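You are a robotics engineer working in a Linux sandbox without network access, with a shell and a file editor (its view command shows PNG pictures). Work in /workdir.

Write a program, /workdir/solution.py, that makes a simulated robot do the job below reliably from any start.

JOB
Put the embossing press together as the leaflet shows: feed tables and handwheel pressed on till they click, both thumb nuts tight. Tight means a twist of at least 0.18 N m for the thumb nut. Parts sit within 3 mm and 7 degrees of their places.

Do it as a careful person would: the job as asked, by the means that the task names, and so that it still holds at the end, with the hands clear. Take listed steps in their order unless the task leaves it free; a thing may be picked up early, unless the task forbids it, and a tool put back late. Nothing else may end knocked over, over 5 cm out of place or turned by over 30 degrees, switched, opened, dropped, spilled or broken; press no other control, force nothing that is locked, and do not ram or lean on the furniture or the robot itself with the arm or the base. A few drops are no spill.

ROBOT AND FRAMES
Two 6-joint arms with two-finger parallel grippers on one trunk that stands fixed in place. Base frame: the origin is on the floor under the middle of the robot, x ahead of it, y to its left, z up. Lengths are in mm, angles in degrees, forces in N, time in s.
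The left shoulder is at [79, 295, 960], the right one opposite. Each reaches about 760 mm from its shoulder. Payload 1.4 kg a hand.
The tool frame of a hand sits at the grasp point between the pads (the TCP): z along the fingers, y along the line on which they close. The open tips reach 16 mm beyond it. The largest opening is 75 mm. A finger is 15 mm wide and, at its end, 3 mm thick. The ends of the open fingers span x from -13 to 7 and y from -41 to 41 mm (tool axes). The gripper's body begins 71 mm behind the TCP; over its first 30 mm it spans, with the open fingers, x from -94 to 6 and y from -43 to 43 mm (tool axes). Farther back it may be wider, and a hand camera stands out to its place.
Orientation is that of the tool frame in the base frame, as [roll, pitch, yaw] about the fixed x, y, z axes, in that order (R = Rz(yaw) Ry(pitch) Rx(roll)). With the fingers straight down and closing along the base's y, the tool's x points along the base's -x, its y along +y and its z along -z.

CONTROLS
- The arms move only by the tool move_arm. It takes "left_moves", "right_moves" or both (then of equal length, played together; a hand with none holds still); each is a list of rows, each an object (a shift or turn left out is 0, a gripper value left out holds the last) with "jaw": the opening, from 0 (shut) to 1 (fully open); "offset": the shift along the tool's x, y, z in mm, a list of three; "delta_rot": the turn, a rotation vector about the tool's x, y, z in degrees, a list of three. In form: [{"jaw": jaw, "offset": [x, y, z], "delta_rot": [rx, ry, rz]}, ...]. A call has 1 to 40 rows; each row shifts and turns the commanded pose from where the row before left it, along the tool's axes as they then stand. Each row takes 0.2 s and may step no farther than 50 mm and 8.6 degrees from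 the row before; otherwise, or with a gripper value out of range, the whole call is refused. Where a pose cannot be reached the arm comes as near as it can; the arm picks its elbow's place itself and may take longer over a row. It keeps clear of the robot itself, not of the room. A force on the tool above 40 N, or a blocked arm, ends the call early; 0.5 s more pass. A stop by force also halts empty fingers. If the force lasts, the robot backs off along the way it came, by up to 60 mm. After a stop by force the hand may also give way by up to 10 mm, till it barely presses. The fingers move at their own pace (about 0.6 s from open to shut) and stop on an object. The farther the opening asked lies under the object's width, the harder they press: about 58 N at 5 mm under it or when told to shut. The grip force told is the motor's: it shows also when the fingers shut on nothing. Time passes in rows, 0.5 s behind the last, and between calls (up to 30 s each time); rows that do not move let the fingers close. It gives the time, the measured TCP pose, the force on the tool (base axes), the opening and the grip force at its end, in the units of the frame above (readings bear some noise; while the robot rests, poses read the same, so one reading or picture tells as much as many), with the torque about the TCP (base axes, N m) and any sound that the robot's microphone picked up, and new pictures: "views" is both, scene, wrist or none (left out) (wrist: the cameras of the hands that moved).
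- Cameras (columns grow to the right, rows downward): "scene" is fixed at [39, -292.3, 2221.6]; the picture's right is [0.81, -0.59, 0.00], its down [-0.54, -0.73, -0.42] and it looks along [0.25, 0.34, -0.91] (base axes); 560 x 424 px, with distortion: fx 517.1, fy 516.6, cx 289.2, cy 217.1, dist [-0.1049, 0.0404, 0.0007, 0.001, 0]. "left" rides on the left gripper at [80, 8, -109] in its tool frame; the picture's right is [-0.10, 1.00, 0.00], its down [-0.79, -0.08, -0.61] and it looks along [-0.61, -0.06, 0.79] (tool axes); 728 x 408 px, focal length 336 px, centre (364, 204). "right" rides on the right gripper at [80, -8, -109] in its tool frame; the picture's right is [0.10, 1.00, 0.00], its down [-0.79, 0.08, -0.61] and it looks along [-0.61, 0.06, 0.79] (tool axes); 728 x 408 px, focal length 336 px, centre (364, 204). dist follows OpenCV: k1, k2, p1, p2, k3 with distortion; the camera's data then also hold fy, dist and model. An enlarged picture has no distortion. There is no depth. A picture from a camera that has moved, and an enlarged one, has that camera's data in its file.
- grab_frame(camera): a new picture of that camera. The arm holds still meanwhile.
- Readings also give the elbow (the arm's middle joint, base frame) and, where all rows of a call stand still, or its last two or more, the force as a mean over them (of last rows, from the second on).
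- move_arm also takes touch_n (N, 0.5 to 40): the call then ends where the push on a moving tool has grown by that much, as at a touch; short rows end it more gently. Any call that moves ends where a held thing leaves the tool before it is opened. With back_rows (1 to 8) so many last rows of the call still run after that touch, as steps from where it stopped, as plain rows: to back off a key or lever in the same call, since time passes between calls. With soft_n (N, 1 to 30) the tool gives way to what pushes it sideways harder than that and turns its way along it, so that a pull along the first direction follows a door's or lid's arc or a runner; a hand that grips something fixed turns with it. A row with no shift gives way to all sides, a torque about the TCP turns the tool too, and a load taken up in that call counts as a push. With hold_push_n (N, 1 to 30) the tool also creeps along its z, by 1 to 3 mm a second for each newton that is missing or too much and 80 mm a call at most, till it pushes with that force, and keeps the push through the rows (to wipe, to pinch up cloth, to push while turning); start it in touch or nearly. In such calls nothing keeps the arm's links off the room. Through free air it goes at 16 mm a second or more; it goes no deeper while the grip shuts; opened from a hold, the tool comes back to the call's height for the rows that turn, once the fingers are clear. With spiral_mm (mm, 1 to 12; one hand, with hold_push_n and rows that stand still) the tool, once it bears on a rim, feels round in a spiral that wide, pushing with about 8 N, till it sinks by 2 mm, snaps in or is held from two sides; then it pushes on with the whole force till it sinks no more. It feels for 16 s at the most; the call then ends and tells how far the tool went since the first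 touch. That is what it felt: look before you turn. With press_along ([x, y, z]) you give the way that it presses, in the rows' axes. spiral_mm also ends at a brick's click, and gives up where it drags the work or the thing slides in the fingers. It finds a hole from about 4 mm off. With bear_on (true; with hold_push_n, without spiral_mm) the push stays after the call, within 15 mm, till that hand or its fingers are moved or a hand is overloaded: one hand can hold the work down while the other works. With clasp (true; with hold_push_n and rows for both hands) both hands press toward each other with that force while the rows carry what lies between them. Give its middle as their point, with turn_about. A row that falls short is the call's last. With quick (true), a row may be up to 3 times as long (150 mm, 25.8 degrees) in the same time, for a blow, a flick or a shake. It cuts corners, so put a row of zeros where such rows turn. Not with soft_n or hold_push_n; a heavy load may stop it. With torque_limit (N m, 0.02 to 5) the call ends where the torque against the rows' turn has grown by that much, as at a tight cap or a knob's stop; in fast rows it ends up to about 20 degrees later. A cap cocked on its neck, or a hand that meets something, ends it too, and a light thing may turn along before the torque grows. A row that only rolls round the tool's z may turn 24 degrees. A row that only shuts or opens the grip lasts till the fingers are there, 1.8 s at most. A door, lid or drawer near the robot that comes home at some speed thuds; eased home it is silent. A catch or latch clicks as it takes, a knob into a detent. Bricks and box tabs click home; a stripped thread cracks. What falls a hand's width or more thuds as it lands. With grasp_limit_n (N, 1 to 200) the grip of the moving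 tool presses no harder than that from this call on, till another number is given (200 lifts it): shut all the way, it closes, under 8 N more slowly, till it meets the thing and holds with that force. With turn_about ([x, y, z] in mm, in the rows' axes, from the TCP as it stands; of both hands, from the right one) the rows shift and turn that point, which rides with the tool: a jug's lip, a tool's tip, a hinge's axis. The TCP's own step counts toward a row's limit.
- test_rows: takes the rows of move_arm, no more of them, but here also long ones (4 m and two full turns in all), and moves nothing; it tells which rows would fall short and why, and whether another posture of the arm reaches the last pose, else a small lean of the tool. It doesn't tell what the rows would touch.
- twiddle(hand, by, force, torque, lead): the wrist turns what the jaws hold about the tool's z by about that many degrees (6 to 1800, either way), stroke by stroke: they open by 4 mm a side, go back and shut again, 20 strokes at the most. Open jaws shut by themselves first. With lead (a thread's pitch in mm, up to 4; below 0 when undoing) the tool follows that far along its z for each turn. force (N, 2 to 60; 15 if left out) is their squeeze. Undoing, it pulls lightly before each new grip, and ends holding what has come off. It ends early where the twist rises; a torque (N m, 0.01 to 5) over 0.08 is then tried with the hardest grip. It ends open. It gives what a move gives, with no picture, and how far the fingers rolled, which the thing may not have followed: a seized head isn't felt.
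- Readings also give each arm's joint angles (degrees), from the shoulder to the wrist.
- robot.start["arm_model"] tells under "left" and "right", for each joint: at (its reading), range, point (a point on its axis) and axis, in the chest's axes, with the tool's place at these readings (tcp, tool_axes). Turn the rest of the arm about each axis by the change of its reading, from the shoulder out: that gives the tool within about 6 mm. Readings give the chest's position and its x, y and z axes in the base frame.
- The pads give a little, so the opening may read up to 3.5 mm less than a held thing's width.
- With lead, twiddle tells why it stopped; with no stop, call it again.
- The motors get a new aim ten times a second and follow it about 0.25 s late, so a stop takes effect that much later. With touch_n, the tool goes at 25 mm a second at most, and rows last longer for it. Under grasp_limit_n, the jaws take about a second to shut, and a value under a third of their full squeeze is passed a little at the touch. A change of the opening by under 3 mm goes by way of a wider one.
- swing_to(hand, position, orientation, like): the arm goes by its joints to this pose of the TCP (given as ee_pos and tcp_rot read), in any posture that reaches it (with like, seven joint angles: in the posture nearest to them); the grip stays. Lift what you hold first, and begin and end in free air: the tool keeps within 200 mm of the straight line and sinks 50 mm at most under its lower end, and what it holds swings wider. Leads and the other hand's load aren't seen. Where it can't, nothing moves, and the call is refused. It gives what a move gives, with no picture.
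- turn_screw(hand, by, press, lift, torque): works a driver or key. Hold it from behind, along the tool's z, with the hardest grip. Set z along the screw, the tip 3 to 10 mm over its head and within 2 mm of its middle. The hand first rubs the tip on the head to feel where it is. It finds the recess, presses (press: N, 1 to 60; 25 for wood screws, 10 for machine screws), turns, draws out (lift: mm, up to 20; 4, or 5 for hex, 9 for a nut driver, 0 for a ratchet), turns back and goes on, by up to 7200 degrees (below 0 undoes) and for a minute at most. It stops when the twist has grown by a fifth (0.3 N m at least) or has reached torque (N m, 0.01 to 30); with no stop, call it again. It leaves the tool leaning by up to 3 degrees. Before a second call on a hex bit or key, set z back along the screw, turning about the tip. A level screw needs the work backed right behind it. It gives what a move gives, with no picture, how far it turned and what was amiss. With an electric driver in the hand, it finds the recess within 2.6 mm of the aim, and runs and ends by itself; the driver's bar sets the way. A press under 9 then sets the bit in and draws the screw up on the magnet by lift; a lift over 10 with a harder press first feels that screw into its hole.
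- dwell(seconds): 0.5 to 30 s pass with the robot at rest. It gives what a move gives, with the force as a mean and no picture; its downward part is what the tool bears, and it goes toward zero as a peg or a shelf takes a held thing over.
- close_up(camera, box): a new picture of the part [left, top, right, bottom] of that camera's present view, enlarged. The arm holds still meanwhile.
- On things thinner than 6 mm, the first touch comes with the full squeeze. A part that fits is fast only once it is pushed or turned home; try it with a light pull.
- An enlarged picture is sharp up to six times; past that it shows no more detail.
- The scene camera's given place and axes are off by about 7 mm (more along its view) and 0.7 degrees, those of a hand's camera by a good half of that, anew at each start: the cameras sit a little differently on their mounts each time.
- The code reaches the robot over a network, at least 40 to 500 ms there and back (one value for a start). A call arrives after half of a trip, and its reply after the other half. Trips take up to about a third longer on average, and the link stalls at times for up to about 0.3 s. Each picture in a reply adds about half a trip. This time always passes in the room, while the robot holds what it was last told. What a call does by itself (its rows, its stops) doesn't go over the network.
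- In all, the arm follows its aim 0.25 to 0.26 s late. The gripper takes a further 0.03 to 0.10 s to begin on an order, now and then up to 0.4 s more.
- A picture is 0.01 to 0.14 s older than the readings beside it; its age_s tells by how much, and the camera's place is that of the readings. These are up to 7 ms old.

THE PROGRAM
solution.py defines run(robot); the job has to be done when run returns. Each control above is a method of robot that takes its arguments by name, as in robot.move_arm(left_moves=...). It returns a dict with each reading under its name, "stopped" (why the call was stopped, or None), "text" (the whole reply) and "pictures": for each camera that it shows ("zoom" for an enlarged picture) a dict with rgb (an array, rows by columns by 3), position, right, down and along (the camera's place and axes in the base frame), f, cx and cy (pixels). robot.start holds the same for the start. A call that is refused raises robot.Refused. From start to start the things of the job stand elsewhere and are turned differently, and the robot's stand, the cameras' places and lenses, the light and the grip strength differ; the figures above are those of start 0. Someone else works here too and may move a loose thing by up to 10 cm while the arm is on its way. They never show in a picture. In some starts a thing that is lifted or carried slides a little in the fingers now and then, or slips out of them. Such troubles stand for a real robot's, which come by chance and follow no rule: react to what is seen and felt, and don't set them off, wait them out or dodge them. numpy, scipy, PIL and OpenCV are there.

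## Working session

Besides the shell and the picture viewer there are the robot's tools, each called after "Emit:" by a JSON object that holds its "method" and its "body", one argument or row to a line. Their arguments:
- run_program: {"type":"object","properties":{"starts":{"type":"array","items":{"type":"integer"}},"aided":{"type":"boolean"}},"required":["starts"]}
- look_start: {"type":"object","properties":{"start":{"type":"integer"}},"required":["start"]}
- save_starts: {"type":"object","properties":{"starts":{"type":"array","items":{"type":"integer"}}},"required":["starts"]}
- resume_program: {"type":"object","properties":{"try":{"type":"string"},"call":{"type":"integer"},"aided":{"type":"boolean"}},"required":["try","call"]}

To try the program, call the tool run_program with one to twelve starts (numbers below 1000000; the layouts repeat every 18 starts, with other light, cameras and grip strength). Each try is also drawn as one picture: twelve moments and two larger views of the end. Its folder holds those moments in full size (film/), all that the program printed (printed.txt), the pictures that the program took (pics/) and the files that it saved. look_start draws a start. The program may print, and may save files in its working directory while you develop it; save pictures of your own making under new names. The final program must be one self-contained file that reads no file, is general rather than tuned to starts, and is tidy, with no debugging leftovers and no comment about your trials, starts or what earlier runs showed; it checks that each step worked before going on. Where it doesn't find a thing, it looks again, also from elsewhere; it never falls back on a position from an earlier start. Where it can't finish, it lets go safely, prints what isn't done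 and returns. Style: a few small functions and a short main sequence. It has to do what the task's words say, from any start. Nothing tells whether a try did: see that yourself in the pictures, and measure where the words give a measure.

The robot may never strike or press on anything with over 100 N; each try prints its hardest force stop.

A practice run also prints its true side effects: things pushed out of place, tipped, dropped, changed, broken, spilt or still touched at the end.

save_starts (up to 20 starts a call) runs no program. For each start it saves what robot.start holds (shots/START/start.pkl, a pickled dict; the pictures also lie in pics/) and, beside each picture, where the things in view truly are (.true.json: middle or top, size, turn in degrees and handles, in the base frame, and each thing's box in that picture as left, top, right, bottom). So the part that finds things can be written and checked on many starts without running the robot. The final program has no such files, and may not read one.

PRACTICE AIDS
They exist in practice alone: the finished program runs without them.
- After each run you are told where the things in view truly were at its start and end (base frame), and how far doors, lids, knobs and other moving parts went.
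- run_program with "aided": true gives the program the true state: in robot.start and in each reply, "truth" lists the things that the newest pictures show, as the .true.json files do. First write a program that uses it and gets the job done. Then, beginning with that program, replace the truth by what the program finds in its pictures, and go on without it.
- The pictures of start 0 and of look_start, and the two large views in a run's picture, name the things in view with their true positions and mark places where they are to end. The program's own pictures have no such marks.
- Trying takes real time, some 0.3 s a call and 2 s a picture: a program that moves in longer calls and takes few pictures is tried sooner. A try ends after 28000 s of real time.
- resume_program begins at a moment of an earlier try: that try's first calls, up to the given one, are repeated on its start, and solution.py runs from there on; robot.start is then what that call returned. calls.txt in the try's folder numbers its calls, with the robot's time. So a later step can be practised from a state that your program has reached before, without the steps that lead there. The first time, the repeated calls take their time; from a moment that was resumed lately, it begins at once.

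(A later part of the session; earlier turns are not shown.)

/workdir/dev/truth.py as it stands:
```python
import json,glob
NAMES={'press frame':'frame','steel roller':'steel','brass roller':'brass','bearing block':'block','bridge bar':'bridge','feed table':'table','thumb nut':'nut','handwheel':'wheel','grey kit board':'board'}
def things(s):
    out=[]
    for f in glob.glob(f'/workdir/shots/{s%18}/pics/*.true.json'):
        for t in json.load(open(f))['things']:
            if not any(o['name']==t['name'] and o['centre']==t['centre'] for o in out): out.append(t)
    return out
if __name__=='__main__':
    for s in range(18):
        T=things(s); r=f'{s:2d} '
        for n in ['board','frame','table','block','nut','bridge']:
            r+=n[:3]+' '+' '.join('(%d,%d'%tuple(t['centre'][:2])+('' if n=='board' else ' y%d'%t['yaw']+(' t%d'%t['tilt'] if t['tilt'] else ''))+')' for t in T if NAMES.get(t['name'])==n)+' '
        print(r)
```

```bash
cd /workdir && cat src/40_hand.py src/50_plan.py
```

```text
# ---------------------------------------------------------------- the arms

UP = np.array([0, 0, 1.0])
DOWN = turn("y", 180)
LIMITS = np.array([(-140, 140), (-88, 118), (16, 175), (-88, 88), (-88, 88), (-118, 118)])
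FRICTION = np.array([0.27, 0.85, 0.4, 0.45, 0.45, 0.42])   # degrees by which a moving joint trails its aim
STIFFNESS = np.array([80, 80, 80, 10, 10, 10]) * 1000      # N mm a radian


def tool_pose(q, shoulder):
    """Forward kinematics. Joints: swivel, shoulder, elbow, wrist pitch, wrist tilt, roll."""
    return (pose(shoulder) @ turn("z", q[0]) @ shift(20) @ turn("y", q[1]) @ shift(z=264) @ turn("y", q[2])
            @ shift(-60, 0, 245) @ turn("y", q[3]) @ shift(z=74) @ turn("x", q[4]) @ turn("z", q[5]) @ shift(44, 0, 166.7))


def joints(T, shoulder):
    """Inverse kinematics for one pose or an array of them."""
    x, z = T[..., :3, 0], T[..., :3, 2]
    wrist = T[..., :3, 3] - 44 * x - 166.7 * z - shoulder
    swivel = np.arctan2(wrist[..., 1], wrist[..., 0])
    c, s = np.cos(swivel), np.sin(swivel)
    tilt = np.arcsin(np.clip(z[..., 0] * s - z[..., 1] * c, -1, 1))
    pitch = np.arctan2(z[..., 0] * c + z[..., 1] * s, z[..., 2]) % (2 * np.pi)
    out = np.hypot(wrist[..., 0], wrist[..., 1]) - 20 - 74 * np.sin(pitch)
    up = wrist[..., 2] - 74 * np.cos(pitch)
    forearm = np.hypot(60, 245)
    bend = np.arccos(np.clip((out ** 2 + up ** 2 - 264 ** 2 - forearm ** 2) / (2 * 264 * forearm), -1, 1))
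    lift = np.arctan2(out, up) - np.arctan2(forearm * np.sin(bend), 264 + forearm * np.cos(bend))
    elbow = bend + np.arctan2(60, 245)
    ahead = np.stack([c * np.cos(pitch), s * np.cos(pitch), -np.sin(pitch)], -1)
    roll = np.arctan2((np.cross(ahead, x) * z).sum(-1), (ahead * x).sum(-1))
    return np.degrees(np.stack([swivel, lift, elbow, pitch - lift - elbow, tilt, roll], -1))


def between(A, B, step, swing):
    """Poses on the straight way from A to B, at most `step` mm and `swing` degrees apart."""
    way = gap(B, A)
    count = int(max(np.linalg.norm(way[:3]) / step, np.degrees(np.linalg.norm(way[3:])) / swing) - 1e-6) + 1
    return [nudge(A, way * (k + 1) / count) for k in range(count)]


class Hand:
    """One arm. `read` and `aim` are the poses that its motors report and were told; `pose` is where it truly is."""

    def __init__(self, robot, side):
        self.robot, self.side = robot, side
        self.shoulder = np.array([60, 300 if side == "left" else -300, 960.0])
        self.bias, self.trim, self.held, self.load = np.zeros(6), np.zeros(6), None, 0
        self.note(robot.start)
        self.aim = self.read
        self.mount_camera(robot.start["pictures"][side])

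    def note(self, reply):
        position, rotation, force, self.width = (reply[f"{self.side}_{key}"] for key in ("ee_pos", "tcp_rot", "force", "grip_width"))
        self.read = pose(position, Rotation.from_euler("xyz", rotation, degrees=True).as_matrix())
        self.force = np.array(force)
        return reply

    def mount_camera(self, picture):
        """Find how the camera sits from where it sees the fingers."""
        axes = Rotation.from_matrix(np.c_[picture["right"], picture["down"], picture["along"]]).as_matrix()
        nominal = inv(self.read) @ pose(picture["position"], axes)
        lines = [(line, (1, 0, 0)) for points in FINGER_LINES for line in on_both_fingers(points, self.width)]
        view, fingers = View(picture, nominal), Shape([], lines, spacing=0.7)
        fits = [fit(view, fingers, shift(x, y), (4, 4, 4, 0.03, 0.03, 0.03), ranges=(8, 5, 3, 2, 1.2))
                for x, y in product((-4, 0, 4), repeat=2)]
        self.mount = inv(max(fits, key=lambda f: f.score).T) @ nominal
        self.wide = {key: picture[key] for key in ("f", "cx", "cy")}

    @property
    def q(self):
        return joints(self.read, self.shoulder)

    @property
    def pose(self):
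        return tool_pose(self.q + self.bias, self.shoulder)

    def solve(self, T):
        """The joint readings at which the tool truly has a pose."""
        return joints(T, self.shoulder) - self.bias

    def margin(self, T):
        """How many degrees the joints have to spare at a pose; below zero it is out of reach."""
        q = self.solve(T)
        return np.minimum(q - LIMITS[:, 0], LIMITS[:, 1] - q).min(-1)

    def reading_for(self, T):
        return tool_pose(self.solve(T), self.shoulder)

    def follow(self, aims, step=45, swing=8, opening=None, rest=0, **options):
        """Command the tool through these aims, and tell why it stopped early, if it did."""
        aims = [T for A, B in zip([self.aim, *aims], aims) for T in between(A, B, step, swing)]
        aims += [aims[-1] if aims else self.aim] * rest
        for first in range(0, len(aims), 40):
            chunk, rows = aims[first:first + 40], []
            for A, B in zip([self.aim, *chunk], chunk):
                row = gap(inv(A) @ B, np.eye(4))
                rows.append({"offset": row[:3].round(3).tolist(), "delta_rot": np.degrees(row[3:]).round(4).tolist()})
            if opening is not None:
                rows[0]["jaw"] = float(np.clip(opening / 75, 0, 1))
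            stopped = self.note(self.robot.move_arm(**{f"{self.side}_moves": rows}, **options))["stopped"]
            self.aim = self.read if stopped else chunk[-1]
            if stopped:
                return stopped

    def give(self, q, force, torque=(0, 0, 0)):
        """How far the soft joints must be led for the tool to push with a force (N) and a torque (N mm)."""
        T = tool_pose(q, self.shoulder)
        rates = np.array([gap(tool_pose(q + 0.01 * e, self.shoulder), T) for e in np.eye(6)]) / np.radians(0.01)
        return np.degrees(rates @ np.r_[force, torque] / STIFFNESS)

    def glide(self, goals, step=3, swing=3, push=(0, 0, 0), twist=(0, 0, 0), **options):
        """Move slowly through true poses, each joint led by its friction and its load."""
        path = self.solve(np.array([T for A, B in zip([self.pose, *goals], goals) for T in between(A, B, step, swing)]))
        sag = self.trim + self.give(path[-1], UP * self.load)
        effort = self.give(path[-1], push, twist)
        lead = joints(self.aim, self.shoulder) - self.q - sag
        before, lead = lead - lead.clip(-FRICTION, FRICTION), lead.clip(-FRICTION, FRICTION)
        aims = []
        for k, change in enumerate(np.diff([self.q, *path], axis=0)):
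            lead = (lead + 4 * change).clip(-FRICTION, FRICTION)
            aims.append(tool_pose(path[k] + sag + lead + before + (effort - before) * min(1, (k + 1) / 2), self.shoulder))
        return self.follow(aims, **options)

    def screens(self):
        held = [(SHAPES[self.held.kind], self.pose @ self.held.grip)] if self.held else []
        return [(gripper_shape(round(self.width)), self.pose)] + held

    def look(self, points=None, border=25):
        """A picture, enlarged around these points if any are given."""
        if points is None:
            picture = self.robot.grab_frame(camera=self.side)["pictures"][self.side]
        else:
            half = np.array([self.wide["cx"], self.wide["cy"]])
            local = apply(inv(self.pose @ self.mount), points)
            u = np.clip(self.wide["f"] * local[:, :2] / np.maximum(local[:, 2:], 1), -half, half)
            reach = half * np.clip(((np.ptp(u, axis=0) / 2 + border) / half).max(), 0.2, 0.98)
            centre = half + np.clip((u.min(0) + u.max(0)) / 2, reach - half, half - reach)
            area = np.r_[centre - reach, centre + reach].round().astype(int).tolist()
            picture = self.robot.close_up(camera=self.side, box=area)["pictures"]["zoom"]
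        return View(picture, self.pose @ self.mount, self.screens()[:1])


# ---------------------------------------------------------------- choosing grasps

@dataclass
class Kind:
    """How a kind of part is held and put in. Heights count from its seat, along the way in."""
    widths: dict        # by the yaw of the fingers' closing line, 0 for the part's y
    level: float        # of the grasp, over the part's origin
    shifts: tuple       # of the grasp, across the closing line
    stances: list       # turns that leave the part looking the same
    entry: float        # where it first meets the press
    release: float = 0  # where the fingers let go


HALF_TURNS = [np.eye(4), turn("z", 180)]
ROLLS = [turn("x", a) for a in (0, 12, -12, 24, -24)]
KINDS = {
    "table": Kind({0: 40, 90: 58}, 2, (0, 9, -9), HALF_TURNS, 4.5),
    "steel": Kind({0: 28}, 1.5, (0, -10, 10, 20), ROLLS, 55, 20),
    "block": Kind({90: 21.4}, 2, (0,), HALF_TURNS, 42, 6),
    "brass": Kind({0: 28}, 0, (0, -10, 10, 20), [a @ b for a in HALF_TURNS for b in ROLLS], 26),
    "bridge": Kind({0: 43.8}, 5, (0,), HALF_TURNS, 19),
    "nut": Kind({0: 27.3}, 1, (0,), [turn("z", a) for a in range(0, 360, 30)], 11),
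    "wheel": Kind({0: 47.3}, 0, (0,), ROLLS, 12),
}
PAD_CENTRE = 9


@dataclass
class Grasp:
    T: np.ndarray       # the tool in the part's axes
    width: float
    cost: float


@lru_cache(None)
def grasps(name):
    kind = KINDS[name]
    return [Grasp(turn("z", yaw + side) @ shift(-forward, 0, kind.level) @ turn("y", tilt) @ DOWN @ shift(z=-PAD_CENTRE),
                  width, (tilt / 20) ** 2 + abs(forward) / 15)
            for (yaw, width), side, forward, tilt in product(kind.widths.items(), (0, 180), kind.shifts, range(-50, 51, 10))]


@dataclass(eq=False)
class Part:
    kind: str
    T: np.ndarray = None
    grip: np.ndarray = None     # its pose in the tool's axes while a hand holds it
    seat: np.ndarray = None     # its pose in the frame's axes once it is in

    @property
    def shape(self):
        return SHAPES[self.kind]


def strain(hand, poses):
    """What it costs an arm to take all these poses; infinite if it can't."""
    margin = hand.margin(np.array(poses)).min()
    return np.inf if margin < 3 else (max(0, 16 - margin) / 8) ** 2


def crowding(poses, opening, obstacles):
    """What it costs a hand to pass these poses among the obstacles; infinite if it can't."""
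    room = 12
    for T in poses:
        room = clearance(gripper_shape(round(opening), True), T, obstacles, room)
        if room < 1.5:
            return np.inf
    return (max(0, 7 - room) / 2.5) ** 2
```

```bash
cd /workdir && cat dev/x1.py dev/e2.py dev/dbg.py dev/x.sh dev/build.sh
```

```text
import os
START = int(os.getcwd().split('start')[-1]) if 'start' in os.getcwd() else 12
SEAT = dict(table=shift(0,37.1,27.5), steel=shift(0,0,30.2), block=shift(50,0,44.7), brass=shift(0,0,59.2), bridge=shift(0,0,77.2), nut=shift(50,13.5,95.2), wheel=shift(75,0,30.2))
BAND = np.array([.25,.85,.4,.45,.45,.42])
class W:
    board = Part('board', shift(345,0,766)); frame = Part('frame', shift(380,0,766)@turn('z',-90))
    P = dict(t1=Part('table', shift(262,38,781.2)@turn('z',121)), t2=Part('table', shift(222,217,780)@turn('y',-9)@turn('z',-177)),
        steel=Part('steel', shift(351,190,780)@turn('z',-90)), brass=Part('brass', shift(416,190,780)@turn('z',-90)),
        b1=Part('block', shift(398,-98,775.5)@turn('z',-174)), b2=Part('block', shift(224,-40,770)@turn('z',-100)),
        n1=Part('nut', shift(286,-198,776)), n2=Part('nut', shift(226,-174,772)@turn('y',-31)),
        bridge=Part('bridge', shift(420,-195,780)@turn('z',-90)), wheel=Part('wheel', shift(341,-245,790)@turn('z',-90)))
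    def seated(): return [(p.shape, W.frame.T@p.seat) for p in W.P.values() if p.seat is not None]
    def obst(but=None): return [(SHAPES['bench'], W.board.T), (W.board.shape, W.board.T), (W.frame.shape, W.frame.T)]+W.seated()+[(p.shape, p.T) for p in W.P.values() if p.seat is None and p is not but and p.grip is None]
def travel(h, T, opening=None, rest=0):
    a, b = joints(h.aim, h.shoulder), h.solve(T)
    assert h.margin(T) > 0, (h.solve(T), T[:3,3])
    n = int(np.abs(a-b).max()/3.5)+1
    st = h.follow([tool_pose(a+(b-a)*(k+1)/n, h.shoulder) for k in range(n)], opening=opening, rest=rest)
    if st: log('travel stopped', st)
def viewpose(h, target, d, yaw, pitch=0):
    R = turn('z',yaw)@turn('y',-pitch)@DOWN
    return pose(np.array(target)-apply(R@h.mount,[0,0,d]), R[:3,:3])
def find(view, shape, T, reach, rolls=(0,), screens=(), **kw):
    eye = view.eye[:3,3]; ax = unit(T[:3,3]-eye)
    return max((fit(view, shape, slide(view, shape, pose(T[:3,3])@spin(ax*np.radians(a))@pose(R=T[:3,:3]), reach, screens).T, screens=screens, **kw) for a in rolls), key=lambda f: f.score)
def calib(h, yaws):
    S = []; F = W.frame.T
    for y in yaws:
        travel(h, viewpose(h, F[:3,3]+[0,0,40], 290, y))
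        v = h.look(apply(F, SHAPES['frame'].corners), 45)
        f = find(v, SHAPES['frame'], F, 100, (-5,0,5))
        S.append((h.q, inv(h.pose)@f.T))
        res = lambda x: np.r_[x/[1,1,1,3,3,3]*.5, np.concatenate([six(gap(tool_pose(q+x, h.shoulder)@r, F))/[2,2,2,.5,.5,.5] for q, r in S])]
        h.bias = least_squares(res, h.bias).x
        log('calib', h.side, y, round(f.score,2), six(gap(f.T, F)), 'bias', h.bias)
def park(h):
    if h.aim[2,3] < 920: h.follow([moved(h.aim, UP*(920-h.aim[2,3]))])
    s = np.sign(h.shoulder[1]); travel(h, shift(230,440*s,980)@turn('z',30*s)@DOWN, 75)
def land(h, T, tries=1, up=7, side=3, tol=.5, way=UP, **kw):
    tang = unit(np.cross(UP, T[:3,3]-h.shoulder))
    for k in range(tries):
        top = moved(T, way*up+tang*side)
        if np.linalg.norm(top[:3,3]-h.pose[:3,3]) > 14: st = h.glide(between(h.pose, top, 15, 5)+between(top, T, 2.5, 2), 16, 6, **kw)
        else: st = h.glide(between(h.pose, top, 5, 5)+between(top, T, 2.5, 2), 6, 6, **kw)
        e = gap(T, h.pose); dq = h.solve(T)-h.q
        log('   land', six(e), dq, h.force, st or '')
        if np.abs(e[:3]).max() > 9: break
        h.trim += .5*dq
        if np.abs(e[:3]-way*(e[:3]@way)).max() < tol and abs(e[:3]@way) < 2 and np.degrees(np.abs(e[3:]).max()) < .8: break
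def choose(hands, p, seat, way=UP):
    K = KINDS[p.kind]; F = W.frame.T; out = []; obs = W.obst(p)
    for h in hands:
        for g in grasps(p.kind):
            if p.kind == 'wheel' and g.T[0,0] < 0: continue
            if p.kind == 'nut' and not -.2 < g.T[2,0] < -.1: continue
            a = [(strain(h, [p.T@S@g.T, moved(p.T@S@g.T, UP*70)])+angle((p.T@S@g.T)[:3,1], UP)*0+abs((p.T@S@g.T)[2,1])*3, i) for i, S in enumerate(K.stances)]
            b = [(strain(h, [moved(F@seat@S@g.T, way*d) for d in (K.release, K.entry+25)]+[moved(F@seat@S@g.T, UP*85)])+abs((F@seat@S@g.T)[2,1])*3, i) for i, S in enumerate(K.stances)]
            if min(a)[0]+min(b)[0] < np.inf: out.append((g.cost+min(a)[0]+min(b)[0], h, g, sorted(a)[:3], sorted(b)[:3]))
    best = (np.inf,)
    for c, h, g, a, b in sorted(out, key=lambda x: x[0]):
        if c > best[0]: break
        B = min((cb+crowding([moved(F@seat@K.stances[i]@g.T, way*d) for d in (K.release, K.release+12)], g.width+6, obs), i) for cb, i in b)
        if B[0] == np.inf: continue
        A = min((ca+crowding([p.T@K.stances[i]@g.T], min(75, g.width+14), obs), i) for ca, i in a)
        if g.cost+A[0]+B[0] < best[0]: best = (g.cost+A[0]+B[0], h, g, K.stances[A[1]], seat@K.stances[B[1]])
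    c, h, g, S, seat = best
    log('plan', p.kind, h.side, round(c,2), g.width, g.T[:3,3], 'z', (F@seat@g.T)[:3,2], 'x', (F@seat@g.T)[:3,0], h.solve(p.T@S@g.T), h.solve(F@seat@g.T))
    p.T = p.T@S
    return h, g, seat
def pick(h, p, g):
    sh = p.shape; G = g.T; opening = min(75, g.width+14)
    top = moved(p.T@G, UP*(900-(p.T@G)[2,3]))
    if h.aim[2,3] < 900: h.follow([moved(h.aim, UP*(905-h.aim[2,3]))])
    travel(h, top, opening=75)
    land(h, moved(p.T@G, UP*42))
    v = h.look(apply(p.T, sh.corners), 35)
    f = find(v, sh, p.T, 60, (-10,0,10) if p.kind == 'nut' else (0,), doubt=(10,10,6,3,3,10) if p.kind not in('steel','brass') else (10,10,6,.1,3,10), axes=p.T[:3,:3] if abs(p.T[2,2]) > .99 else p.T[:3,:3]); draw(v, [(sh, f.T)], 'pick_'+p.kind)
    log('pick', p.kind, round(f.score,2), six(gap(f.T, p.T))); p.T = f.T
    land(h, p.T@G, 2, up=10, side=1, tol=2, opening=opening)
    before = h.pose
    h.follow([], opening=0, rest=3); log('shut', h.width, h.reply[h.side+'_grasp_force'], h.force, six(gap(h.pose, before)))
    p.grip = inv(G); p.grip[[0,2],3] = (inv(h.pose)@p.T)[[0,2],3]; h.held = p; h.load = dict(steel=2.5, brass=2.3, bridge=1.2).get(p.kind, 0)
    st = h.follow(between(h.aim, moved(h.aim, UP*20), 6, 5)+[moved(h.aim, UP*(910-h.aim[2,3]))], step=25); log('lifted', h.width, h.force, st)
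def measure(h, p, seat, tag, first=False):
    sh = p.shape; P = h.pose@p.grip; F = W.frame.T
    v = h.look(np.vstack([apply(P, sh.corners), apply(F, box(-60,60,-50,50,12,70))]), 5)
    oth = W.seated()
    spinning = {'steel': 0, 'brass': 0}.get(p.kind)
    g = max((fit(v, sh, moved(P, h.pose[:3,:3]@[a,0,b]), (3,1,3,1.5,6,8 if p.kind == 'nut' else 1.5), h.pose[:3,:3], screens=oth+[(W.frame.shape, F)], ranges=(8,4,2,1.2), expected=P) for a, b in [(0,0),(2.5,2),(-2.5,-2),(2,-2.5),(-2,2.5)]), key=lambda f: f.score)
    if spinning is not None:
        r = gap(inv(P)@g.T, np.eye(4))[3+spinning]; g.T = g.T@turn('xyz'[spinning], -np.degrees(r))
    f = find(v, SHAPES['frame'], F, 40 if first else 20, screens=oth+[(sh, g.T)], doubt=(5,5,5,2,2,3))
    log('measure', tag, round(g.score,2), six(gap(inv(h.pose)@g.T, p.grip)), round(f.score,2), six(gap(f.T, F)))
    p.grip = inv(h.pose)@g.T; W.frame.T = f.T
    draw(v, [(SHAPES['frame'], f.T), (sh, g.T)]+W.seated(), tag)
    e = six(gap(inv(f.T)@g.T, seat)); log('   off seat', e)
    return e
def off(h, p, seat): return six(gap(inv(W.frame.T)@h.pose@p.grip, seat))
def says(h): return [l for l in h.reply['text'].split('\n') if not l.startswith(('left_','right_','t:','chest','left joints','right joints','stops so far','head pan'))]
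def bring(h, p, seat, tag, way=UP):
    K = KINDS[p.kind]; goal = lambda z: moved(W.frame.T@seat@inv(p.grip), way*z)
    top = goal(K.entry+15); travel(h, moved(top, UP*max(0, 905-top[2,3])))
    land(h, goal(K.entry+12), way=UP); measure(h, p, seat, tag+'a', True)
    return goal
def letgo(h, p, seat, g):
    h.follow([], opening=g.width+7, rest=3); log('open', h.force, says(h))
    h.held = None; h.load = 0; p.grip = None; p.seat = seat
    h.follow(between(h.aim, moved(h.aim, UP*24), 8, 5)+[moved(h.aim, UP*max(40, 905-h.aim[2,3]))], step=20); log('up', h.force, says(h))
    v = h.look(apply(W.frame.T, SHAPES['frame'].corners), 5); oth = [(q.shape, W.frame.T@q.seat) for q in W.P.values() if q.seat is not None and q is not p]
    f = find(v, SHAPES['frame'], W.frame.T, 25, screens=W.seated(), doubt=(5,5,5,2,2,3)); W.frame.T = f.T
    k = fit(v, p.shape, f.T@seat, (2,2,3,2,2,2), screens=oth+[(W.frame.shape, f.T)]); log('check', round(f.score,2), round(k.score,2), six(gap(inv(f.T)@k.T, seat)))
    draw(v, [(SHAPES['frame'], f.T), (p.shape, k.T)]+oth, 'check')
CALLS = []
def setup(robot):
    H = [Hand(robot, s) for s in ('left','right')]
    for h in H:
        def note(reply, h=h, old=h.note): h.reply = reply; return old(reply)
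        h.note = note
        def follow(*a, h=h, old=h.follow, **k):
            st = old(*a, **k)
            if says(h): log('      >>', says(h))
            CALLS.append((h.side, h.aim, h.read, h.force, h.reply[h.side+'_torque'], h.reply.get(h.side+'_mean force'), st, h.reply['t'], time.time())); pickle.dump(CALLS, open('calls.pkl','wb')); return st
        h.follow = follow
    return H
def steps(h, p, seat, way, dists, **kw):
    for d in dists:
        st = h.follow([moved(h.aim, -way*d)], step=max(2, d/5), **kw)
        log('  push', d, off(h, p, seat), h.force, says(h))
def spiral(h, p, seat, way, force=15, mm=3):
    r = h.robot.move_arm(**{h.side+'_moves': [{}]*2}, hold_push_n=force, spiral_mm=mm, press_along=(-way@h.aim[:3,:3]).tolist()); h.note(r); h.aim = h.read
    log('  spiral', r['t'], off(h, p, seat), h.force, says(h))
def resync(h):
    h.note(h.robot.swing_to(hand=h.side, position=h.read[:3,3].tolist(), orientation=Rotation.from_matrix(h.read[:3,:3]).as_euler('xyz', degrees=True).tolist()))
def dipped(h, p, seat, z, tilt, back, arm):
    """tool pose: the part's end nearest to the camera is low"""
    S = moved(W.frame.T@seat, UP*z); x = unit((S@inv(p.grip))[:3,0]*[1,1,0]); x = max((s*S[:3,i] for s in (1,-1) for i in (0,1)), key=lambda a: a@x)
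    c = S[:3,3]+x*arm
    return pose(c-x*back)@spin(np.cross(UP, x)*np.radians(tilt))@pose(-c)@S@inv(p.grip)
def roller(H, name):
    p = W.P[name]; h, g, seat = choose(H, p, SEAT[name]); pick(h, p, g); bring(h, p, seat, name); K = KINDS[p.kind]
    D = lambda z, back, t=6: dipped(h, p, seat, z, t, back, 43)
    land(h, D(K.entry+2, 3), 2, tol=1); measure(h, p, seat, name+'b')
    h.glide([D(K.entry-8, 3), D(K.entry-9, -2.5)], 2); log('dip', off(h, p, seat), h.force); measure(h, p, seat, name+'c')
    h.glide([D(K.entry-20, -2, 4), D(K.release+1, 0, 0)], 4); log('down', off(h, p, seat), h.force); measure(h, p, seat, name+'d')
    letgo(h, p, seat, g)
def peck(h, p, seat, goal, depth, way=UP, dither=(0, .8, -.8, 1.6, -1.6, 0)):
    K = KINDS[p.kind]
    for d in dither:
        x = unit(h.pose[:3,0]-way*(h.pose[:3,0]@way))
        land(h, moved(goal(K.entry+2.5), x*d), 3, way=way, tol=.5); measure(h, p, seat, 'hover')
        h.glide([moved(goal(K.entry-depth), x*d)], 2, push=-way*1.5); e = off(h, p, seat); log('PECK', d, e, h.force)
        if e[:3]@W.frame.T[:3,:3].T@way < K.entry-min(depth, 5)+2: return True
def simple(H, name, seat):
    p = W.P[name]; h, g, seat = choose(H, p, seat); pick(h, p, g); goal = bring(h, p, seat, name); K = KINDS[p.kind]
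    peck(h, p, seat, goal, 7); h.glide([goal(K.release)], 4); log('down', off(h, p, seat), h.force)
    measure(h, p, seat, name+'c'); letgo(h, p, seat, g); return h
def press(h, p, seat, way, forces):
    T = h.pose
    for f in forces:
        h.glide([moved(T, -way*.01), moved(T, -way*.02), T], push=-way*f, rest=1); log('press', f, off(h, p, seat), h.force, h.reply[h.side+'_torque'])
        if 'snap' in h.reply['text']: break
    h.glide([h.pose]*3)

def euler(T): return Rotation.from_matrix(T[:3,:3]).as_euler('xyz', degrees=True).tolist()
def swing(h, T):
    A = h.reading_for(T); t = h.reply['t']
    h.note(h.robot.swing_to(hand=h.side, position=A[:3,3].tolist(), orientation=euler(A))); h.aim = A
    log('swing', round(h.reply['t']-t,1), joints(A, h.shoulder)-h.q, says(h))
def rows(h, poses):
    out = []
    for A, B in zip([h.aim, *poses], poses):
        r = gap(inv(A)@B, np.eye(4)); out.append({"offset": r[:3].round(3).tolist(), "delta_rot": np.degrees(r[3:]).round(4).tolist()})
    return out
def run(robot):
    L, R = H = setup(robot); k = START//18; park(L); park(R)
    if k == 0:
        for T in (shift(330,200,1000)@turn('z',-90)@DOWN, shift(330,220,900)@turn('z',60)@DOWN, shift(332,220,900)@turn('z',60)@DOWN, shift(300,100,1000)@turn('z',-60)@DOWN, shift(300,250,950)@DOWN): swing(L, T)
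        rng = np.random.default_rng(0); out = []
        for i in range(500):
            y, z, yaw, tilt, roll = rng.uniform(-50,450), rng.choice([rng.uniform(775,830), rng.uniform(830,1050)]), rng.uniform(-140,90), rng.uniform(-45,45), rng.uniform(-15,15)
            P = [shift(x,y,z)@turn('z',yaw)@turn('y',tilt)@turn('x',roll)@DOWN for x in range(340,139,-8)]
            if L.margin(P[0]) < 3: continue
            r = robot.test_rows(left_moves=rows(L, P)); out.append((P, r['text']))
        pickle.dump(out, open('body.pkl','wb')); log({k: v for k, v in r.items()})
    if k in (1, 2):
        calib(L, (0,-90)); p = W.P['t1']
        if k == 2: KINDS['table'].widths.pop(0)
        h, g, seat = choose([L], p, turn('z',180)@SEAT['table']); pick(h, p, g); goal = bring(h, p, seat, 't1')
        peck(h, p, seat, goal, 3.5); measure(h, p, seat, 'in'); h.glide([h.pose]*2)
        h.follow([], opening=g.width+14, rest=3); h.held = None; G = goal(0); p.seat = seat; log('opened', six(gap(h.pose, G)))
        for z in (10, 20, 35): h.glide([moved(G, UP*z)], 5); log('up', six(gap(h.pose, moved(G, UP*z))))
        def check():
            v = h.look(apply(W.frame.T, SHAPES['frame'].corners), 5); f = find(v, SHAPES['frame'], W.frame.T, 25, screens=W.seated(), doubt=(5,5,5,2,2,3)); W.frame.T = f.T
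            n = fit(v, p.shape, f.T@seat, (.5,.5,3,2,2,2), screens=[(W.frame.shape, f.T)]); log('check', round(f.score,2), round(n.score,2), six(gap(inv(f.T)@n.T, seat))); draw(v, [(SHAPES['frame'], f.T), (p.shape, n.T)], 'check')
        check(); h.follow([], opening=15, rest=2); G = W.frame.T@seat@shift(z=15.2+16)@pose(R=g.T[:3,:3]); land(h, moved(G, UP*3), 2); h.glide([G], 2)
        G = h.pose
        for f in (2,4,6,8,11,15): h.glide([moved(G, -UP*.01), G], push=-UP*f, rest=1); log('press', f, h.force, six(gap(h.pose, G)))
        h.glide([moved(G, UP*25)], 5); h.follow([], opening=70, rest=2); check()
    if k in (4, 6):
        calib(R, (0,90)); simple([R], 'bridge', SEAT['bridge'])
        p = W.P['n1']; h, g, seat = choose([R], p, SEAT['nut']); pick(h, p, g); goal = bring(h, p, seat, 'n1')
        for i in range(4):
            peck(h, p, seat, goal, 7); e = measure(h, p, seat, 'n1c'); z = e[2]
            if z < 7: break
        G = turn('y', -15)@DOWN@shift(z=-10)
        def at(yaw, z): return pose(apply(W.frame.T, SEAT['nut'][:3,3]+[0,0,z]))@turn('z', yaw)@G
        y0 = min(range(-180, 180, 5), key=lambda y: abs(h.solve(at(y, z))[5]+105)); log('y0', y0, h.solve(at(y0, z)), h.solve(at(y0-105, z)), h.solve(at(y0-210, z)))
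        now = np.degrees(np.arctan2(*(-h.pose[:3,0])[1::-1])); now = y0-(y0-now+20) % 360+20
        arc = lambda a, b, z: [at(y, z) for y in np.linspace(a, b, int(abs(a-b)/7.5)+2)]
        def back(now):
            nonlocal z
            h.follow([], opening=44, rest=2); h.glide(arc(now, y0, z), 20, 8); h.trim += .5*(h.solve(at(y0, z))-h.q)
            v = h.look(apply(W.frame.T@seat, box(-35,35,-35,35,-40,15))); f = find(v, SHAPES['frame'], W.frame.T, 30, screens=W.seated()+[(p.shape, W.frame.T@seat)], doubt=(3,3,3,1,1,1))
            n = max((fit(v, p.shape, moved(f.T@seat, UP*z)@turn('z', a), (.5,.5,3,2,2,10)) for a in (0,10,20)), key=lambda f: f.score)
            z = gap(inv(f.T)@n.T, seat)[2]
            log(' frame', round(f.score,2), six(gap(f.T, W.frame.T)), 'nut', round(n.score,2), six(gap(inv(f.T)@n.T, seat)), 'hand', six(gap(h.pose, at(y0, z)))); W.frame.T = f.T; draw(v, [(SHAPES['frame'], f.T), (p.shape, n.T)]+W.seated(), 'tw')
        for i in range(14):
            st = h.glide(arc(now, y0-210, z-.3), 20, 8, push=-UP*1, rest=1, **(dict(torque_limit=.12) if k == 6 else {})); log('TURN', i, h.reply['t'], st, h.q[5], h.force, h.reply['right_torque'], h.width)
            now = y0-(h.q[5]-h.solve(at(y0, z))[5]) if st else y0-210
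            z0 = z; back(now); now = y0
            if st or (z0-z < .25 and z < 0): break
            h.follow([], opening=0, rest=3, grasp_limit_n=10 if k == 4 else 200)
        h.follow([], opening=0, rest=3, grasp_limit_n=200)
        for a in range(3, 200, 3):
            h.follow([h.aim@pose(R=G[:3,:3].T)@pose(G[:3,3]*-1)@turn('z',-3)@G if False else pose(apply(W.frame.T, SEAT['nut'][:3,3]))@turn('z',-3)@pose(-apply(W.frame.T, SEAT['nut'][:3,3]))@h.aim], rest=2)
            log('tighten', a, round(h.q[5],1), joints(h.aim, h.shoulder)-h.q, h.force, h.reply['right_torque'], h.width)
            if h.reply['right_torque'][2] > 1.6 or 'crack' in h.reply['text']: break
        h.glide([h.pose]*2); back(y0-a); letgo(h, p, seat, g)
    if k in (5, 7, 8):
        calib(R, (0,90)); park(R); calib(L, (0,-90)); roller([L], 'steel'); park(L)
        b = W.P['b1']; h, g, _ = choose([R], b, SEAT['block']); pick(h, b, g); travel(h, moved(h.pose, [-60,-20,0])@turn('z',-60)); h.glide([moved(h.pose, -UP*(h.pose@b.grip)[2,3]+UP*775)], 15); h.follow([], opening=40, rest=2); b.T = h.pose@b.grip; b.grip = h.held = None
        W.P['bridge'].seat = SEAT['bridge']; W.P['n1'].seat = SEAT['nut']
        way = W.frame.T[:3,0]; p = W.P['wheel']; h, g, seat = choose([R], p, SEAT['wheel'], way); W.P['bridge'].seat = W.P['n1'].seat = None
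        pick(h, p, g); goal = bring(h, p, seat, 'wheel', way)
        for d in (0, .8, -.8, 1.6, -1.6, 2.4, -2.4):
            land(h, moved(goal(15), UP*d), 3, up=5, way=way); measure(h, p, seat, 'hover'); land(h, moved(goal(15), UP*d), 3, up=5, way=way)
            h.glide([moved(goal(5), UP*d)], 2, push=-way*1.5); e = measure(h, p, seat, 'wheelc'); log('PECK', d, e, h.force)
            if e[0] < 8: break
        h.glide([goal(0)], 2); press(h, p, seat, way, (3,6,9,12)); measure(h, p, seat, 'wheeld')
        h.follow([], opening=g.width+14, rest=3); G = goal(0); h.held = None; p.seat = seat
        h.glide([G@shift(z=-45)], 5); v = h.look(); draw(v, [(SHAPES['frame'], W.frame.T)]+W.seated(), 'end')


import pickle, time
np.set_printoptions(precision=2, suppress=True, linewidth=170)
LOG = open("log.txt", "w")
def log(*a): print(*a, file=LOG, flush=True)
def six(g): return np.r_[g[:3], np.degrees(g[3:])]
COUNT = [0]
def draw(view, items, tag, keep=True):
    im = view.rgb[:, :, ::-1].copy()
    for i, (shape, T) in enumerate(items):
        for u in view.edges(shape, T, [x for j, x in enumerate(items) if j != i])[1]:
            cv2.circle(im, (int(round(u[0] * 8)), int(round(u[1] * 8))), 4, [(0, 0, 255), (0, 255, 0), (0, 255, 255)][i % 3], -1, cv2.LINE_AA, 3)
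    COUNT[0] += 1
    cv2.imwrite(f"o{COUNT[0]:03d}_{tag}.png", im[::-1, ::-1])
    if keep: pickle.dump(dict(rgb=view.rgb, f=view.f, cx=view.centre[0] + .5, cy=view.centre[1] + .5, eye=view.eye, tool=view.screens[0][1], items=[T for _, T in items]), open(f"o{COUNT[0]:03d}_{tag}.pkl", "wb"))
#!/bin/bash
cd /workdir; cat src/[0-8]*.py > dev/lib.py; cat dev/lib.py dev/dbg.py "$@" > solution.py; python3 -m py_compile solution.py
#!/bin/bash
# dev/lib.py = library only; solution.py = library + given experiment (or the real main)
cd /workdir; cat src/[0-8]*.py > dev/lib.py; cat dev/lib.py ${1:-src/90_main.py} > solution.py
```

```bash
cd /workdir && ls runs/014_start84 runs/014_start102 && grep -v "   land" runs/014_start84/log.txt | cut -c1-200 | head -80; cat dev/m.py; python3 dev/truth.py | cut -c1-260 | head -60
```

```text
runs/014_start102:
calls.pkl
calls.txt
film
film.png
log.txt
o001_pick_steel.pkl
o001_pick_steel.png
o002_steela.pkl
o002_steela.png
o003_steelb.pkl
o003_steelb.png
o004_steelc.pkl
o004_steelc.png
o005_steeld.pkl
o005_steeld.png
o006_check.pkl
o006_check.png
o007_pick_block.pkl
o007_pick_block.png
o008_pick_wheel.pkl
o008_pick_wheel.png
o009_wheela.pkl
o009_wheela.png
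o010_hover.pkl
o010_hover.png
o011_wheelc.pkl
o011_wheelc.png
o012_hover.pkl
o012_hover.png
o013_wheelc.pkl
o013_wheelc.png
o014_hover.pkl
o014_hover.png
o015_wheelc.pkl
o015_wheelc.png
o016_wheeld.pkl
o016_wheeld.png
o017_end.pkl
o017_end.png
pics
printed.txt
solution.py

runs/014_start84:
calls.pkl
calls.txt
film
film.png
log.txt
o001_pick_bridge.pkl
o001_pick_bridge.png
o002_bridgea.pkl
o002_bridgea.png
o003_hover.pkl
o003_hover.png
o004_bridgec.pkl
o004_bridgec.png
o005_check.pkl
o005_check.png
o006_pick_nut.pkl
o006_pick_nut.png
o007_n1a.pkl
o007_n1a.png
o008_hover.pkl
o008_hover.png
o009_n1c.pkl
o009_n1c.png
o010_hover.pkl
o010_hover.png
o011_n1c.pkl
o011_n1c.png
o012_hover.pkl
o012_hover.png
o013_n1c.pkl
o013_n1c.png
o014_hover.pkl
o014_hover.png
o015_n1c.pkl
o015_n1c.png
o016_tw.pkl
o016_tw.png
o017_tw.pkl
o017_tw.png
o018_tw.pkl
o018_tw.png
o019_tw.pkl
o019_tw.png
o020_tw.pkl
o020_tw.png
o021_tw.pkl
o021_tw.png
o022_tw.pkl
o022_tw.png
o023_tw.pkl
o023_tw.png
o024_tw.pkl
o024_tw.png
o025_tw.pkl
o025_tw.png
o026_tw.pkl
o026_tw.png
o027_tw.pkl
o027_tw.png
o028_tw.pkl
o028_tw.png
o029_tw.pkl
o029_tw.png
o030_tw.pkl
o030_tw.png
o031_check.pkl
o031_check.png
pics
printed.txt
solution.py
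calib right 0 0.74 [  5.94 -10.92   1.46  -1.7   -0.19  -0.6 ] bias [ 0.52 -0.51  0.98 -1.38 -1.31 -0.05]
calib right 90 0.74 [-1.58  0.57 -0.94 -0.43  0.78 -0.38] bias [ 0.44 -0.99  1.64 -1.92 -1.28 -0.3 ]
plan bridge right 0.55 43.8 [-1.56  0.   13.86] z [ 0.    0.17 -0.98] x [-0.   -0.98 -0.17] [ 17.68  34.42 102.61  41.1   -8.22 -71.32] [ 43.91  41.88  74.36  58.01  -5.86 -44.91]
pick bridge 0.84 [-2.76  3.47 -1.99 -0.83  1.15  0.01]
shut 43.3 52.6 [-0.8  0.6  2.1] [ 0.52 -0.59 -0.19 -0.   -0.   -0.1 ]
lifted 43.3 [-2.2 -0.5 -3. ] None
measure bridgea 0.78 [-0.58 -0.08 -0.21  0.26 -0.25 -0.39] 0.68 [-1.24  2.95  1.74  0.34  0.45 -0.19]
   off seat [ 2.23  1.02 28.42  0.74 -0.19  0.52]
measure hover 0.78 [ 0.03  0.01 -0.04  0.06  0.06 -0.02] 0.68 [-0.79  0.56  0.42 -0.2   0.16 -0.03]
   off seat [ 0.62 -0.69 21.86  0.15  0.07 -0.02]
PECK 0 [ 0.34 -0.88 10.18 -0.15 -0.13  0.02] [ 1.6 -0.1  0.5]
down [-0.15  0.01  1.47  0.05  0.07 -0.  ] [-0.4  1.7  1.3]
measure bridgec 0.73 [-0.07  0.05  0.14 -0.06 -0.15  0.03] 0.68 [-0.07 -0.03  0.04  0.03  0.   -0.  ]
   off seat [-0.32  0.02  1.3  -0.02  0.19 -0.02]
open [-2.3 -0.8  0. ] []
up [ 5.5  4.4 -0.7] []
check 0.67 0.72 [-0.02  0.02  1.57 -0.05 -0.08 -0.02]
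plan nut right 3.48 27.3 [-1.56  0.    9.86] z [ 0.14  0.09 -0.99] x [-0.86 -0.49 -0.17] [ 22.69  13.75 137.13  21.18   5.19  23.11] [36.45 36.48 79.54 55.61  2.04  7.3 ]
pick nut 0.75 [ 0.02  0.85 -5.94 -0.48  0.49  5.56]
shut 26.2 52.2 [-2.2 -0.1  4.4] [-0.07 -1.19  0.19  0.08  0.2  -0.08]
lifted 26.2 [-0.9  0.2 -3.2] None
measure n1a 0.85 [-0.79  0.11 -0.94  0.16  0.99 -1.5 ] 0.7 [ 1.75  0.1  -1.79  0.16 -0.33 -0.27]
   off seat [-0.58  0.36 26.27 -0.93 -0.81  1.57]
measure hover 0.83 [-0.19  0.02  0.25  0.03  0.1  -0.15] 0.7 [ 0.1   0.03 -0.02 -0.25  0.18  0.09]
   off seat [ 0.96 -0.5  12.94 -0.02  0.15 -0.01]
PECK 0 [-0.45 -1.86  7.42 -0.2  -0.16  0.25] [2.1 0.  7.6]
measure n1c 0.83 [-0.24  0.07  0.36  0.05 -0.45 -0.01] 0.68 [-1.41  1.25 -0.83 -0.18 -0.    0.28]
   off seat [ 0.98 -0.46  7.79  0.22  0.19 -0.03]
measure hover 0.82 [-0.01 -0.02  0.01  0.05 -0.07 -0.39] 0.69 [ 1.73 -1.7   0.73  0.11  0.02 -0.27]
   off seat [-2.18 -1.31 11.21 -0.   -0.18  0.52]
PECK 0 [-1.58 -2.23  7.52 -0.14  0.09  0.38] [2.4 3.4 7.8]
measure n1c 0.81 [-0.06  0.    0.05 -0.07  0.05  0.29] 0.7 [-0.09  0.07 -0.33 -0.12  0.01 -0.04]
   off seat [-1.34 -2.07  7.71 -0.23  0.28  0.14]
measure hover 0.83 [ 0.06 -0.03 -0.05 -0.06 -0.12 -0.32] 0.7 [ 0.26 -0.07  0.27  0.22 -0.11  0.02]
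   off seat [-0.76 -0.41 13.11  0.04 -0.18  0.57]
PECK 0 [ 0.23 -0.83  7.7  -0.24 -0.31  0.07] [2.4 2.5 6.5]
measure n1c 0.83 [-0.07  0.04  0.1  -0.04  0.05  0.11] 0.7 [-0.61  0.17 -0.11 -0.14  0.13 -0.07]
   off seat [ 0.55 -0.33  7.64 -0.18 -0.14  0.04]
measure hover 0.83 [ 0.11 -0.04 -0.15  0.05  0.13 -0.21] 0.7 [ 0.08  0.21  0.22  0.08 -0.02  0.14]
   off seat [ 0.32 -0.3  12.8  -0.28 -0.36  0.  ]
PECK 0 [ 0.76 -0.72  7.41 -0.5  -0.36 -0.08] [2.6 2.5 7.4]
measure n1c 0.83 [-0.06  0.06  0.08  0.06  0.02  0.12] 0.7 [-0.32  0.18 -0.39 -0.09  0.09 -0.03]
   off seat [ 1.   -0.49  7.68 -0.42 -0.32 -0.18]
y0 140 [  36.38   37.4    76.42   70.95  -13.32 -103.33] [36.83 31.28 86.71 48.3   1.86  2.49] [ 37.23  37.81  75.77  72.34  15.55 108.55]
TURN 0 98.7 None 108.81506229394029 [-2.8 -3.4  1.3] [-0.03, -0.05, 0.06] 26.2
 frame 0.71 [-3.31 -3.32  0.12 -0.46  0.46  0.42] nut 0.08 [ 0.03 -0.1   7.19  0.09 -0.04  0.71] hand [-0.23 -0.83 -0.45 -0.35  0.26 -0.24]
TURN 1 118.1 None 108.92228459255286 [-3.3 -3.3  0. ] [0.02, -0.06, 0.01] 5.4
 frame 0.72 [-0.75 -0.51 -0.35 -0.06  0.07  0.07] nut 0.11 [ 0.01  0.03  5.06  0.22 -0.2   0.11] hand [-1.6  -0.49  2.44 -0.22  0.41 -0.14]
TURN 2 136.7 None 108.59289588486284 [-1.2  0.7  2.7] [-0.02, -0.05, 0.05] 0.1
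 frame 0.72 [-0.15  0.26 -0.    0.01  0.02  0.01] nut 0.11 [ 0.03 -0.06  4.39  0.2   0.    0.26] hand [-0.44 -0.12 -0.26 -0.28  0.2  -0.17]
TURN 3 155.3 None 108.5222919801148 [-3.6 -2.8  0.5] [-0.01, -0.04, 0.06] 5.3
 frame 0.71 [ 0.4  -0.49 -0.12 -0.09 -0.07 -0.04] nut 0.11 [ 0.02 -0.05  4.44  0.26 -0.09  0.29] hand [-0.74 -1.29 -0.41 -0.2  -0.   -0.22]
TURN 4 174.9 None 108.58665848793001 [-2.8 -2.1  0. ] [-0.03, -0.04, 0.03] 5.2
 frame 0.71 [ 0.12  0.33  0.13  0.1   0.11 -0.01] nut 0.11 [ 0.   -0.05  4.35  0.34 -0.12 -0.12] hand [ 1.74  0.6   0.86  0.09 -0.13  0.11]
TURN 5 193.8 None 108.43263841201163 [-0.7 -2.1  0.9] [-0.04, -0.02, 0.05] 5.3
 frame 0.72 [-0.36  0.29  0.2  -0.06 -0.05  0.05] nut 0.11 [ 0.05 -0.06  4.21 -0.14  0.06  8.12] hand [-0.69 -0.18 -0.05 -0.06  0.   -0.04]
TURN 6 212.5 None 108.04529028590427 [-3.9 -2.4  0.9] [0.01, -0.07, 0.07] 5.5
 frame 0.71 [-0.16  0.62  0.04  0.12  0.01  0.06] nut 0.12 [ 0.05 -0.1   4.37 -0.06  0.17  0.34] hand [ 0.71  0.94  0.95  0.01 -0.06  0.04]
TURN 7 231.8 None 108.38599875785017 [-3.7 -3.   0.3] [0.01, -0.02, 0.01] 5.5
 frame 0.71 [ 0.73 -0.88 -0.34 -0.14 -0.13 -0.07] nut 0.12 [-0.02 -0.03  4.34  0.36 -0.18  0.23] hand [ 2.01  0.01  0.64 -0.04 -0.28  0.21]
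TURN 8 250.7 None 108.61891675150194 [-3.4 -3.   1.4] [-0.03, -0.11, 0.01] 5.5
 frame 0.72 [-0.5   0.35  0.18  0.09  0.05 -0.02] nut 0.12 [ 0.01 -0.05  4.33  0.23 -0.07  0.31] hand [ 0.58 -0.94  0.72 -0.06  0.   -0.24]
TURN 9 269.9 None 108.57063517302251 [-3.7 -2.3  1.3] [-0.01, -0.06, -0.01] 5.5
 frame 0.72 [ 0.25 -0.37  0.13 -0.04  0.03 -0.05] nut 0.11 [ 0.02 -0.06  4.3   0.11 -0.01  0.46] hand [ 0.59 -0.23  0.68  0.01 -0.06 -0.16]
TURN 10 288.6 None 108.49500357811105 [-4.4 -2.3 -0.2] [-0.01, -0.06, 0.03] 5.3
 frame 0.72 [-0.15 -0.03 -0.39 -0.06 -0.01  0.14] nut 0.12 [ 0.02 -0.04  4.46 -0.03 -0.01  0.51] hand [-0.67  0.28  0.92 -0.14  0.06  0.28]
TURN 11 308.1 None 108.19167890078289 [-3.6 -2.8 -0.3] [0.0, -0.03, -0.04] 5.7
 frame 0.71 [ 0.08  0.29  0.21  0.08  0.   -0.1 ] nut 0.12 [ 0.02 -0.05  4.26  0.09 -0.01  0.33] hand [ 0.28 -0.04  0.4   0.16 -0.19 -0.11]
TURN 12 326.8 None 108.40554958799446 [-2.9 -3.  -0.3] [-0.03, -0.05, 0.03] 5.3
 frame 0.71 [-0.02 -0.66 -0.08 -0.1   0.05 -0.  ] nut 0.12 [ 0.03 -0.06  4.15  0.05  0.04  0.49] hand [-0.59 -0.35  0.73 -0.01  0.35  0.21]
TURN 13 345.8 None 108.63641830662104 [-0.7 -0.1  1.3] [0.0, -0.06, -0.01] 5.2
 frame 0.72 [-0.23  0.75 -0.19  0.08 -0.03  0.12] nut 0.12 [ 0.02 -0.07  4.59  0.14 -0.04  0.46] hand [-1.4   0.61  0.09 -0.13  0.07  0.08]
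tighten 3 -101.1 [-0.22 -0.13  1.41 -1.19  0.07  0.26] [1.3 1.  0.9] [-0.05, 0.0, 0.09] 5.4
tighten 6 -98.6 [-0.27 -0.49  2.   -1.75 -0.1   0.86] [2.5 2.1 2.1] [-0.02, 0.01, 0.12] 5.4
tighten 9 -95.7 [-0.25 -0.43  1.88 -1.53 -0.18  1.04] [3.1 2.8 3.3] [-0.08, 0.0, 0.12] 5.4
tighten 12 -92.6 [-0.26 -0.12  1.35 -0.92 -0.26  1.03] [1.7 1.1 1. ] [-0.02, 0.0, 0.15] 5.1
tighten 15 -89.6 [-0.27 -0.37  1.75 -1.19 -0.27  1.05] [3.  2.5 3.2] [-0.07, 0.05, 0.13] 4.6
tighten 18 -86.3 [-0.29 -0.49  1.94 -1.25 -0.38  0.93] [3.1 2.2 1.4] [-0.06, 0.04, 0.14] 4.7
tighten 21 -83.1 [-0.26 -0.73  2.32 -1.48 -0.38  0.78] [3.8 2.5 2.9] [-0.05, 0.04, 0.11] 4.7
tighten 24 -79.9 [-0.24 -0.37  1.76 -0.78 -0.37  0.68] [2.6 1.  0.6] [-0.05, 0.04, 0.07] 4.7
#!/usr/bin/env python3
"""montage: m.py out cols scale [rot] files..."""
import sys,cv2,numpy as np,os
out,cols,sc=sys.argv[1],int(sys.argv[2]),float(sys.argv[3]); fs=sys.argv[4:]
rot=fs[0]=='rot'
if rot: fs=fs[1:]
ims=[]
for f in fs:
    crop=None
    if '@' in f: f,c=f.split('@'); crop=[int(x) for x in c.split(',')]
    im=cv2.imread(f)
    if crop: im=im[crop[1]:crop[3],crop[0]:crop[2]]
    if rot: im=im[::-1,::-1].copy()
    im=cv2.resize(im,None,fx=sc,fy=sc,interpolation=cv2.INTER_CUBIC if sc>1 else cv2.INTER_AREA)
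    cv2.putText(im,os.path.basename(f)[:-4],(3,14),0,0.5,(0,0,255),1); ims.append(im)
H=max(i.shape[0] for i in ims);W=max(i.shape[1] for i in ims)
M=np.zeros((H*((len(ims)+cols-1)//cols),W*cols,3),np.uint8)
for k,i in enumerate(ims): M[k//cols*H:k//cols*H+i.shape[0],k%cols*W:k%cols*W+i.shape[1]]=i
cv2.imwrite(out,M)
 0 boa (445,100) fra (480,100 y-90) tab (315,322 y96 t10) (375,133 y-96) blo (398,-209 y89) (546,13 y162) nut (402,-53 y-73) (517,-195 y-1 t30) bri (520,-95 y-90) 
 1 boa (395,50) fra (501,65 y87 t2) tab (290,262 y4) (313,132 y111) blo (306,199 y133) (398,-296 y-171) nut (255,-175 y-112) (325,67 y-22) bri (470,-145 y-90) 
 2 boa  fra (590,-46 y-112) tab (469,210 y-162) (419,-148 y101 t9) blo (456,-292 y-98) (465,-356 y-97 t90) nut (598,-177 y55) (415,53 y-160) bri (589,-368 y157) 
 3 boa  fra (573,-43 y3 t2) tab (408,102 y43) (395,-69 y174) blo (405,-380 y170) (552,-349 y-113 t30) nut (369,-318 y-130) (601,-150 y162) bri (570,-245 y-90) 
 4 boa (395,-50) fra (445,-24 y-177) tab (295,158 y92) (273,-75 y-51 t8) blo (262,-205 y-72) (306,-392 y157) nut (401,-414 y-96) (266,-269 y-98) bri (470,-245 y-90) 
 5 boa (395,50) fra (407,69 y80) tab (298,307 y-39) (275,156 y-163 t9) blo (269,-161 y-74) (412,-37 y-171) nut (262,-37 y-3) (350,-86 y19) bri (470,-145 y-90) 
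 6 boa (395,50) fra (465,30 y51) tab (295,212 y-74) (275,-80 y-92 t13) blo (325,103 y132) (255,-1 y-173) nut (392,-304 y84) (324,-190 y113) bri (470,-145 y-90) 
 7 boa (445,100) fra (562,147 y-95 t3) tab (324,123 y34 t8) (345,246 y-129) blo (392,102 y63) (541,-194 y14 t17) nut (326,-163 y162 t8) (451,176 y86) bri (520,-95 y-90) 
 8 boa (395,50) fra (449,24 y-18) tab (294,320 y3) (274,75 y26 t8) blo (259,-26 y88) (272,-148 y67 t30) nut (345,-104 y109) (317,-234 y58) bri (435,-291 y-161) 
 9 boa (445,-100) fra (530,-112 y-177 t2) tab (377,135 y-93) (417,-148 y-119) blo (320,-345 y62) (383,-221 y89) nut (340,-238 y74) (329,-87 y-119 t40) bri (520,-295 y-90) 
10 boa (445,100) fra (514,89 y47) tab (357,343 y-57) (318,224 y-99 t9) blo (307,150 y62) (311,56 y165) nut (389,-192 y68 t36) (490,-241 y-78) bri (520,-95 y-90) 
11 boa (445,50) fra (389,58 y-90) tab (377,285 y-93) (324,186 y43 t8) blo (542,135 y3) (343,-177 y61) nut (387,-103 y-32) (519,61 y18) bri (402,-321 y146) 
12 boa (345,0) fra (380,0 y-90) tab (222,217 y-177 t9) (262,38 y121) blo (224,-40 y-100 t13) (398,-98 y-174) nut (286,-198 y142) (226,-174 y59 t31) bri (420,-195 y-90) 
13 boa (445,0) fra (519,-1 y-69) tab (374,-81 y-100) (385,110 y-51) blo (306,51 y-28) (359,-22 y107) nut (417,-188 y12) (328,-247 y43 t32) bri (520,-195 y-90) 
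14 boa (345,-50) fra (437,-38 y166 t2) tab (277,185 y-93) (238,-6 y94) blo (463,-160 y-8 t36) (286,-11 y13) nut (448,-319 y-51) (238,-124 y-107) bri (237,-335 y100) 
15 boa (445,-100) fra (528,-113 y175 t2) tab (327,113 y-175 t10) (353,-60 y141) blo (399,-396 y65 t40) (358,-158 y-71) nut (328,-280 y-138 t32) (373,-339 y-96) bri (520,-295 y-90) 
16 boa (545,50) fra (505,60 y-52) tab (418,291 y83 t9) (413,206 y-89) blo (454,-179 y173) (619,-38 y6) nut (510,-84 y-32) (564,-327 y-149) bri (620,-145 y-90) 
17 boa (395,-50) fra (430,-50 y-90) tab (311,170 y147) (303,19 y141) blo (494,-351 y-179 t30) (488,43 y-104) nut (276,-210 y-131 t7) (305,-369 y-156) bri (419,-414 y92) 
```

```bash
cd /workdir && python3 dev/m.py dev/a.png 2 1.0 runs/014_start84/o008_hover.png runs/014_start84/o009_n1c.png runs/014_start84/o013_n1c.png runs/014_start84/o016_tw.png && python3 dev/m.py dev/b.png 2 1.0 runs/014_start102/o009_wheela.png runs/014_start102/o010_hover.png runs/014_start102/o011_wheelc.png runs/014_start102/o017_end.png
```

```text
(no output)
```

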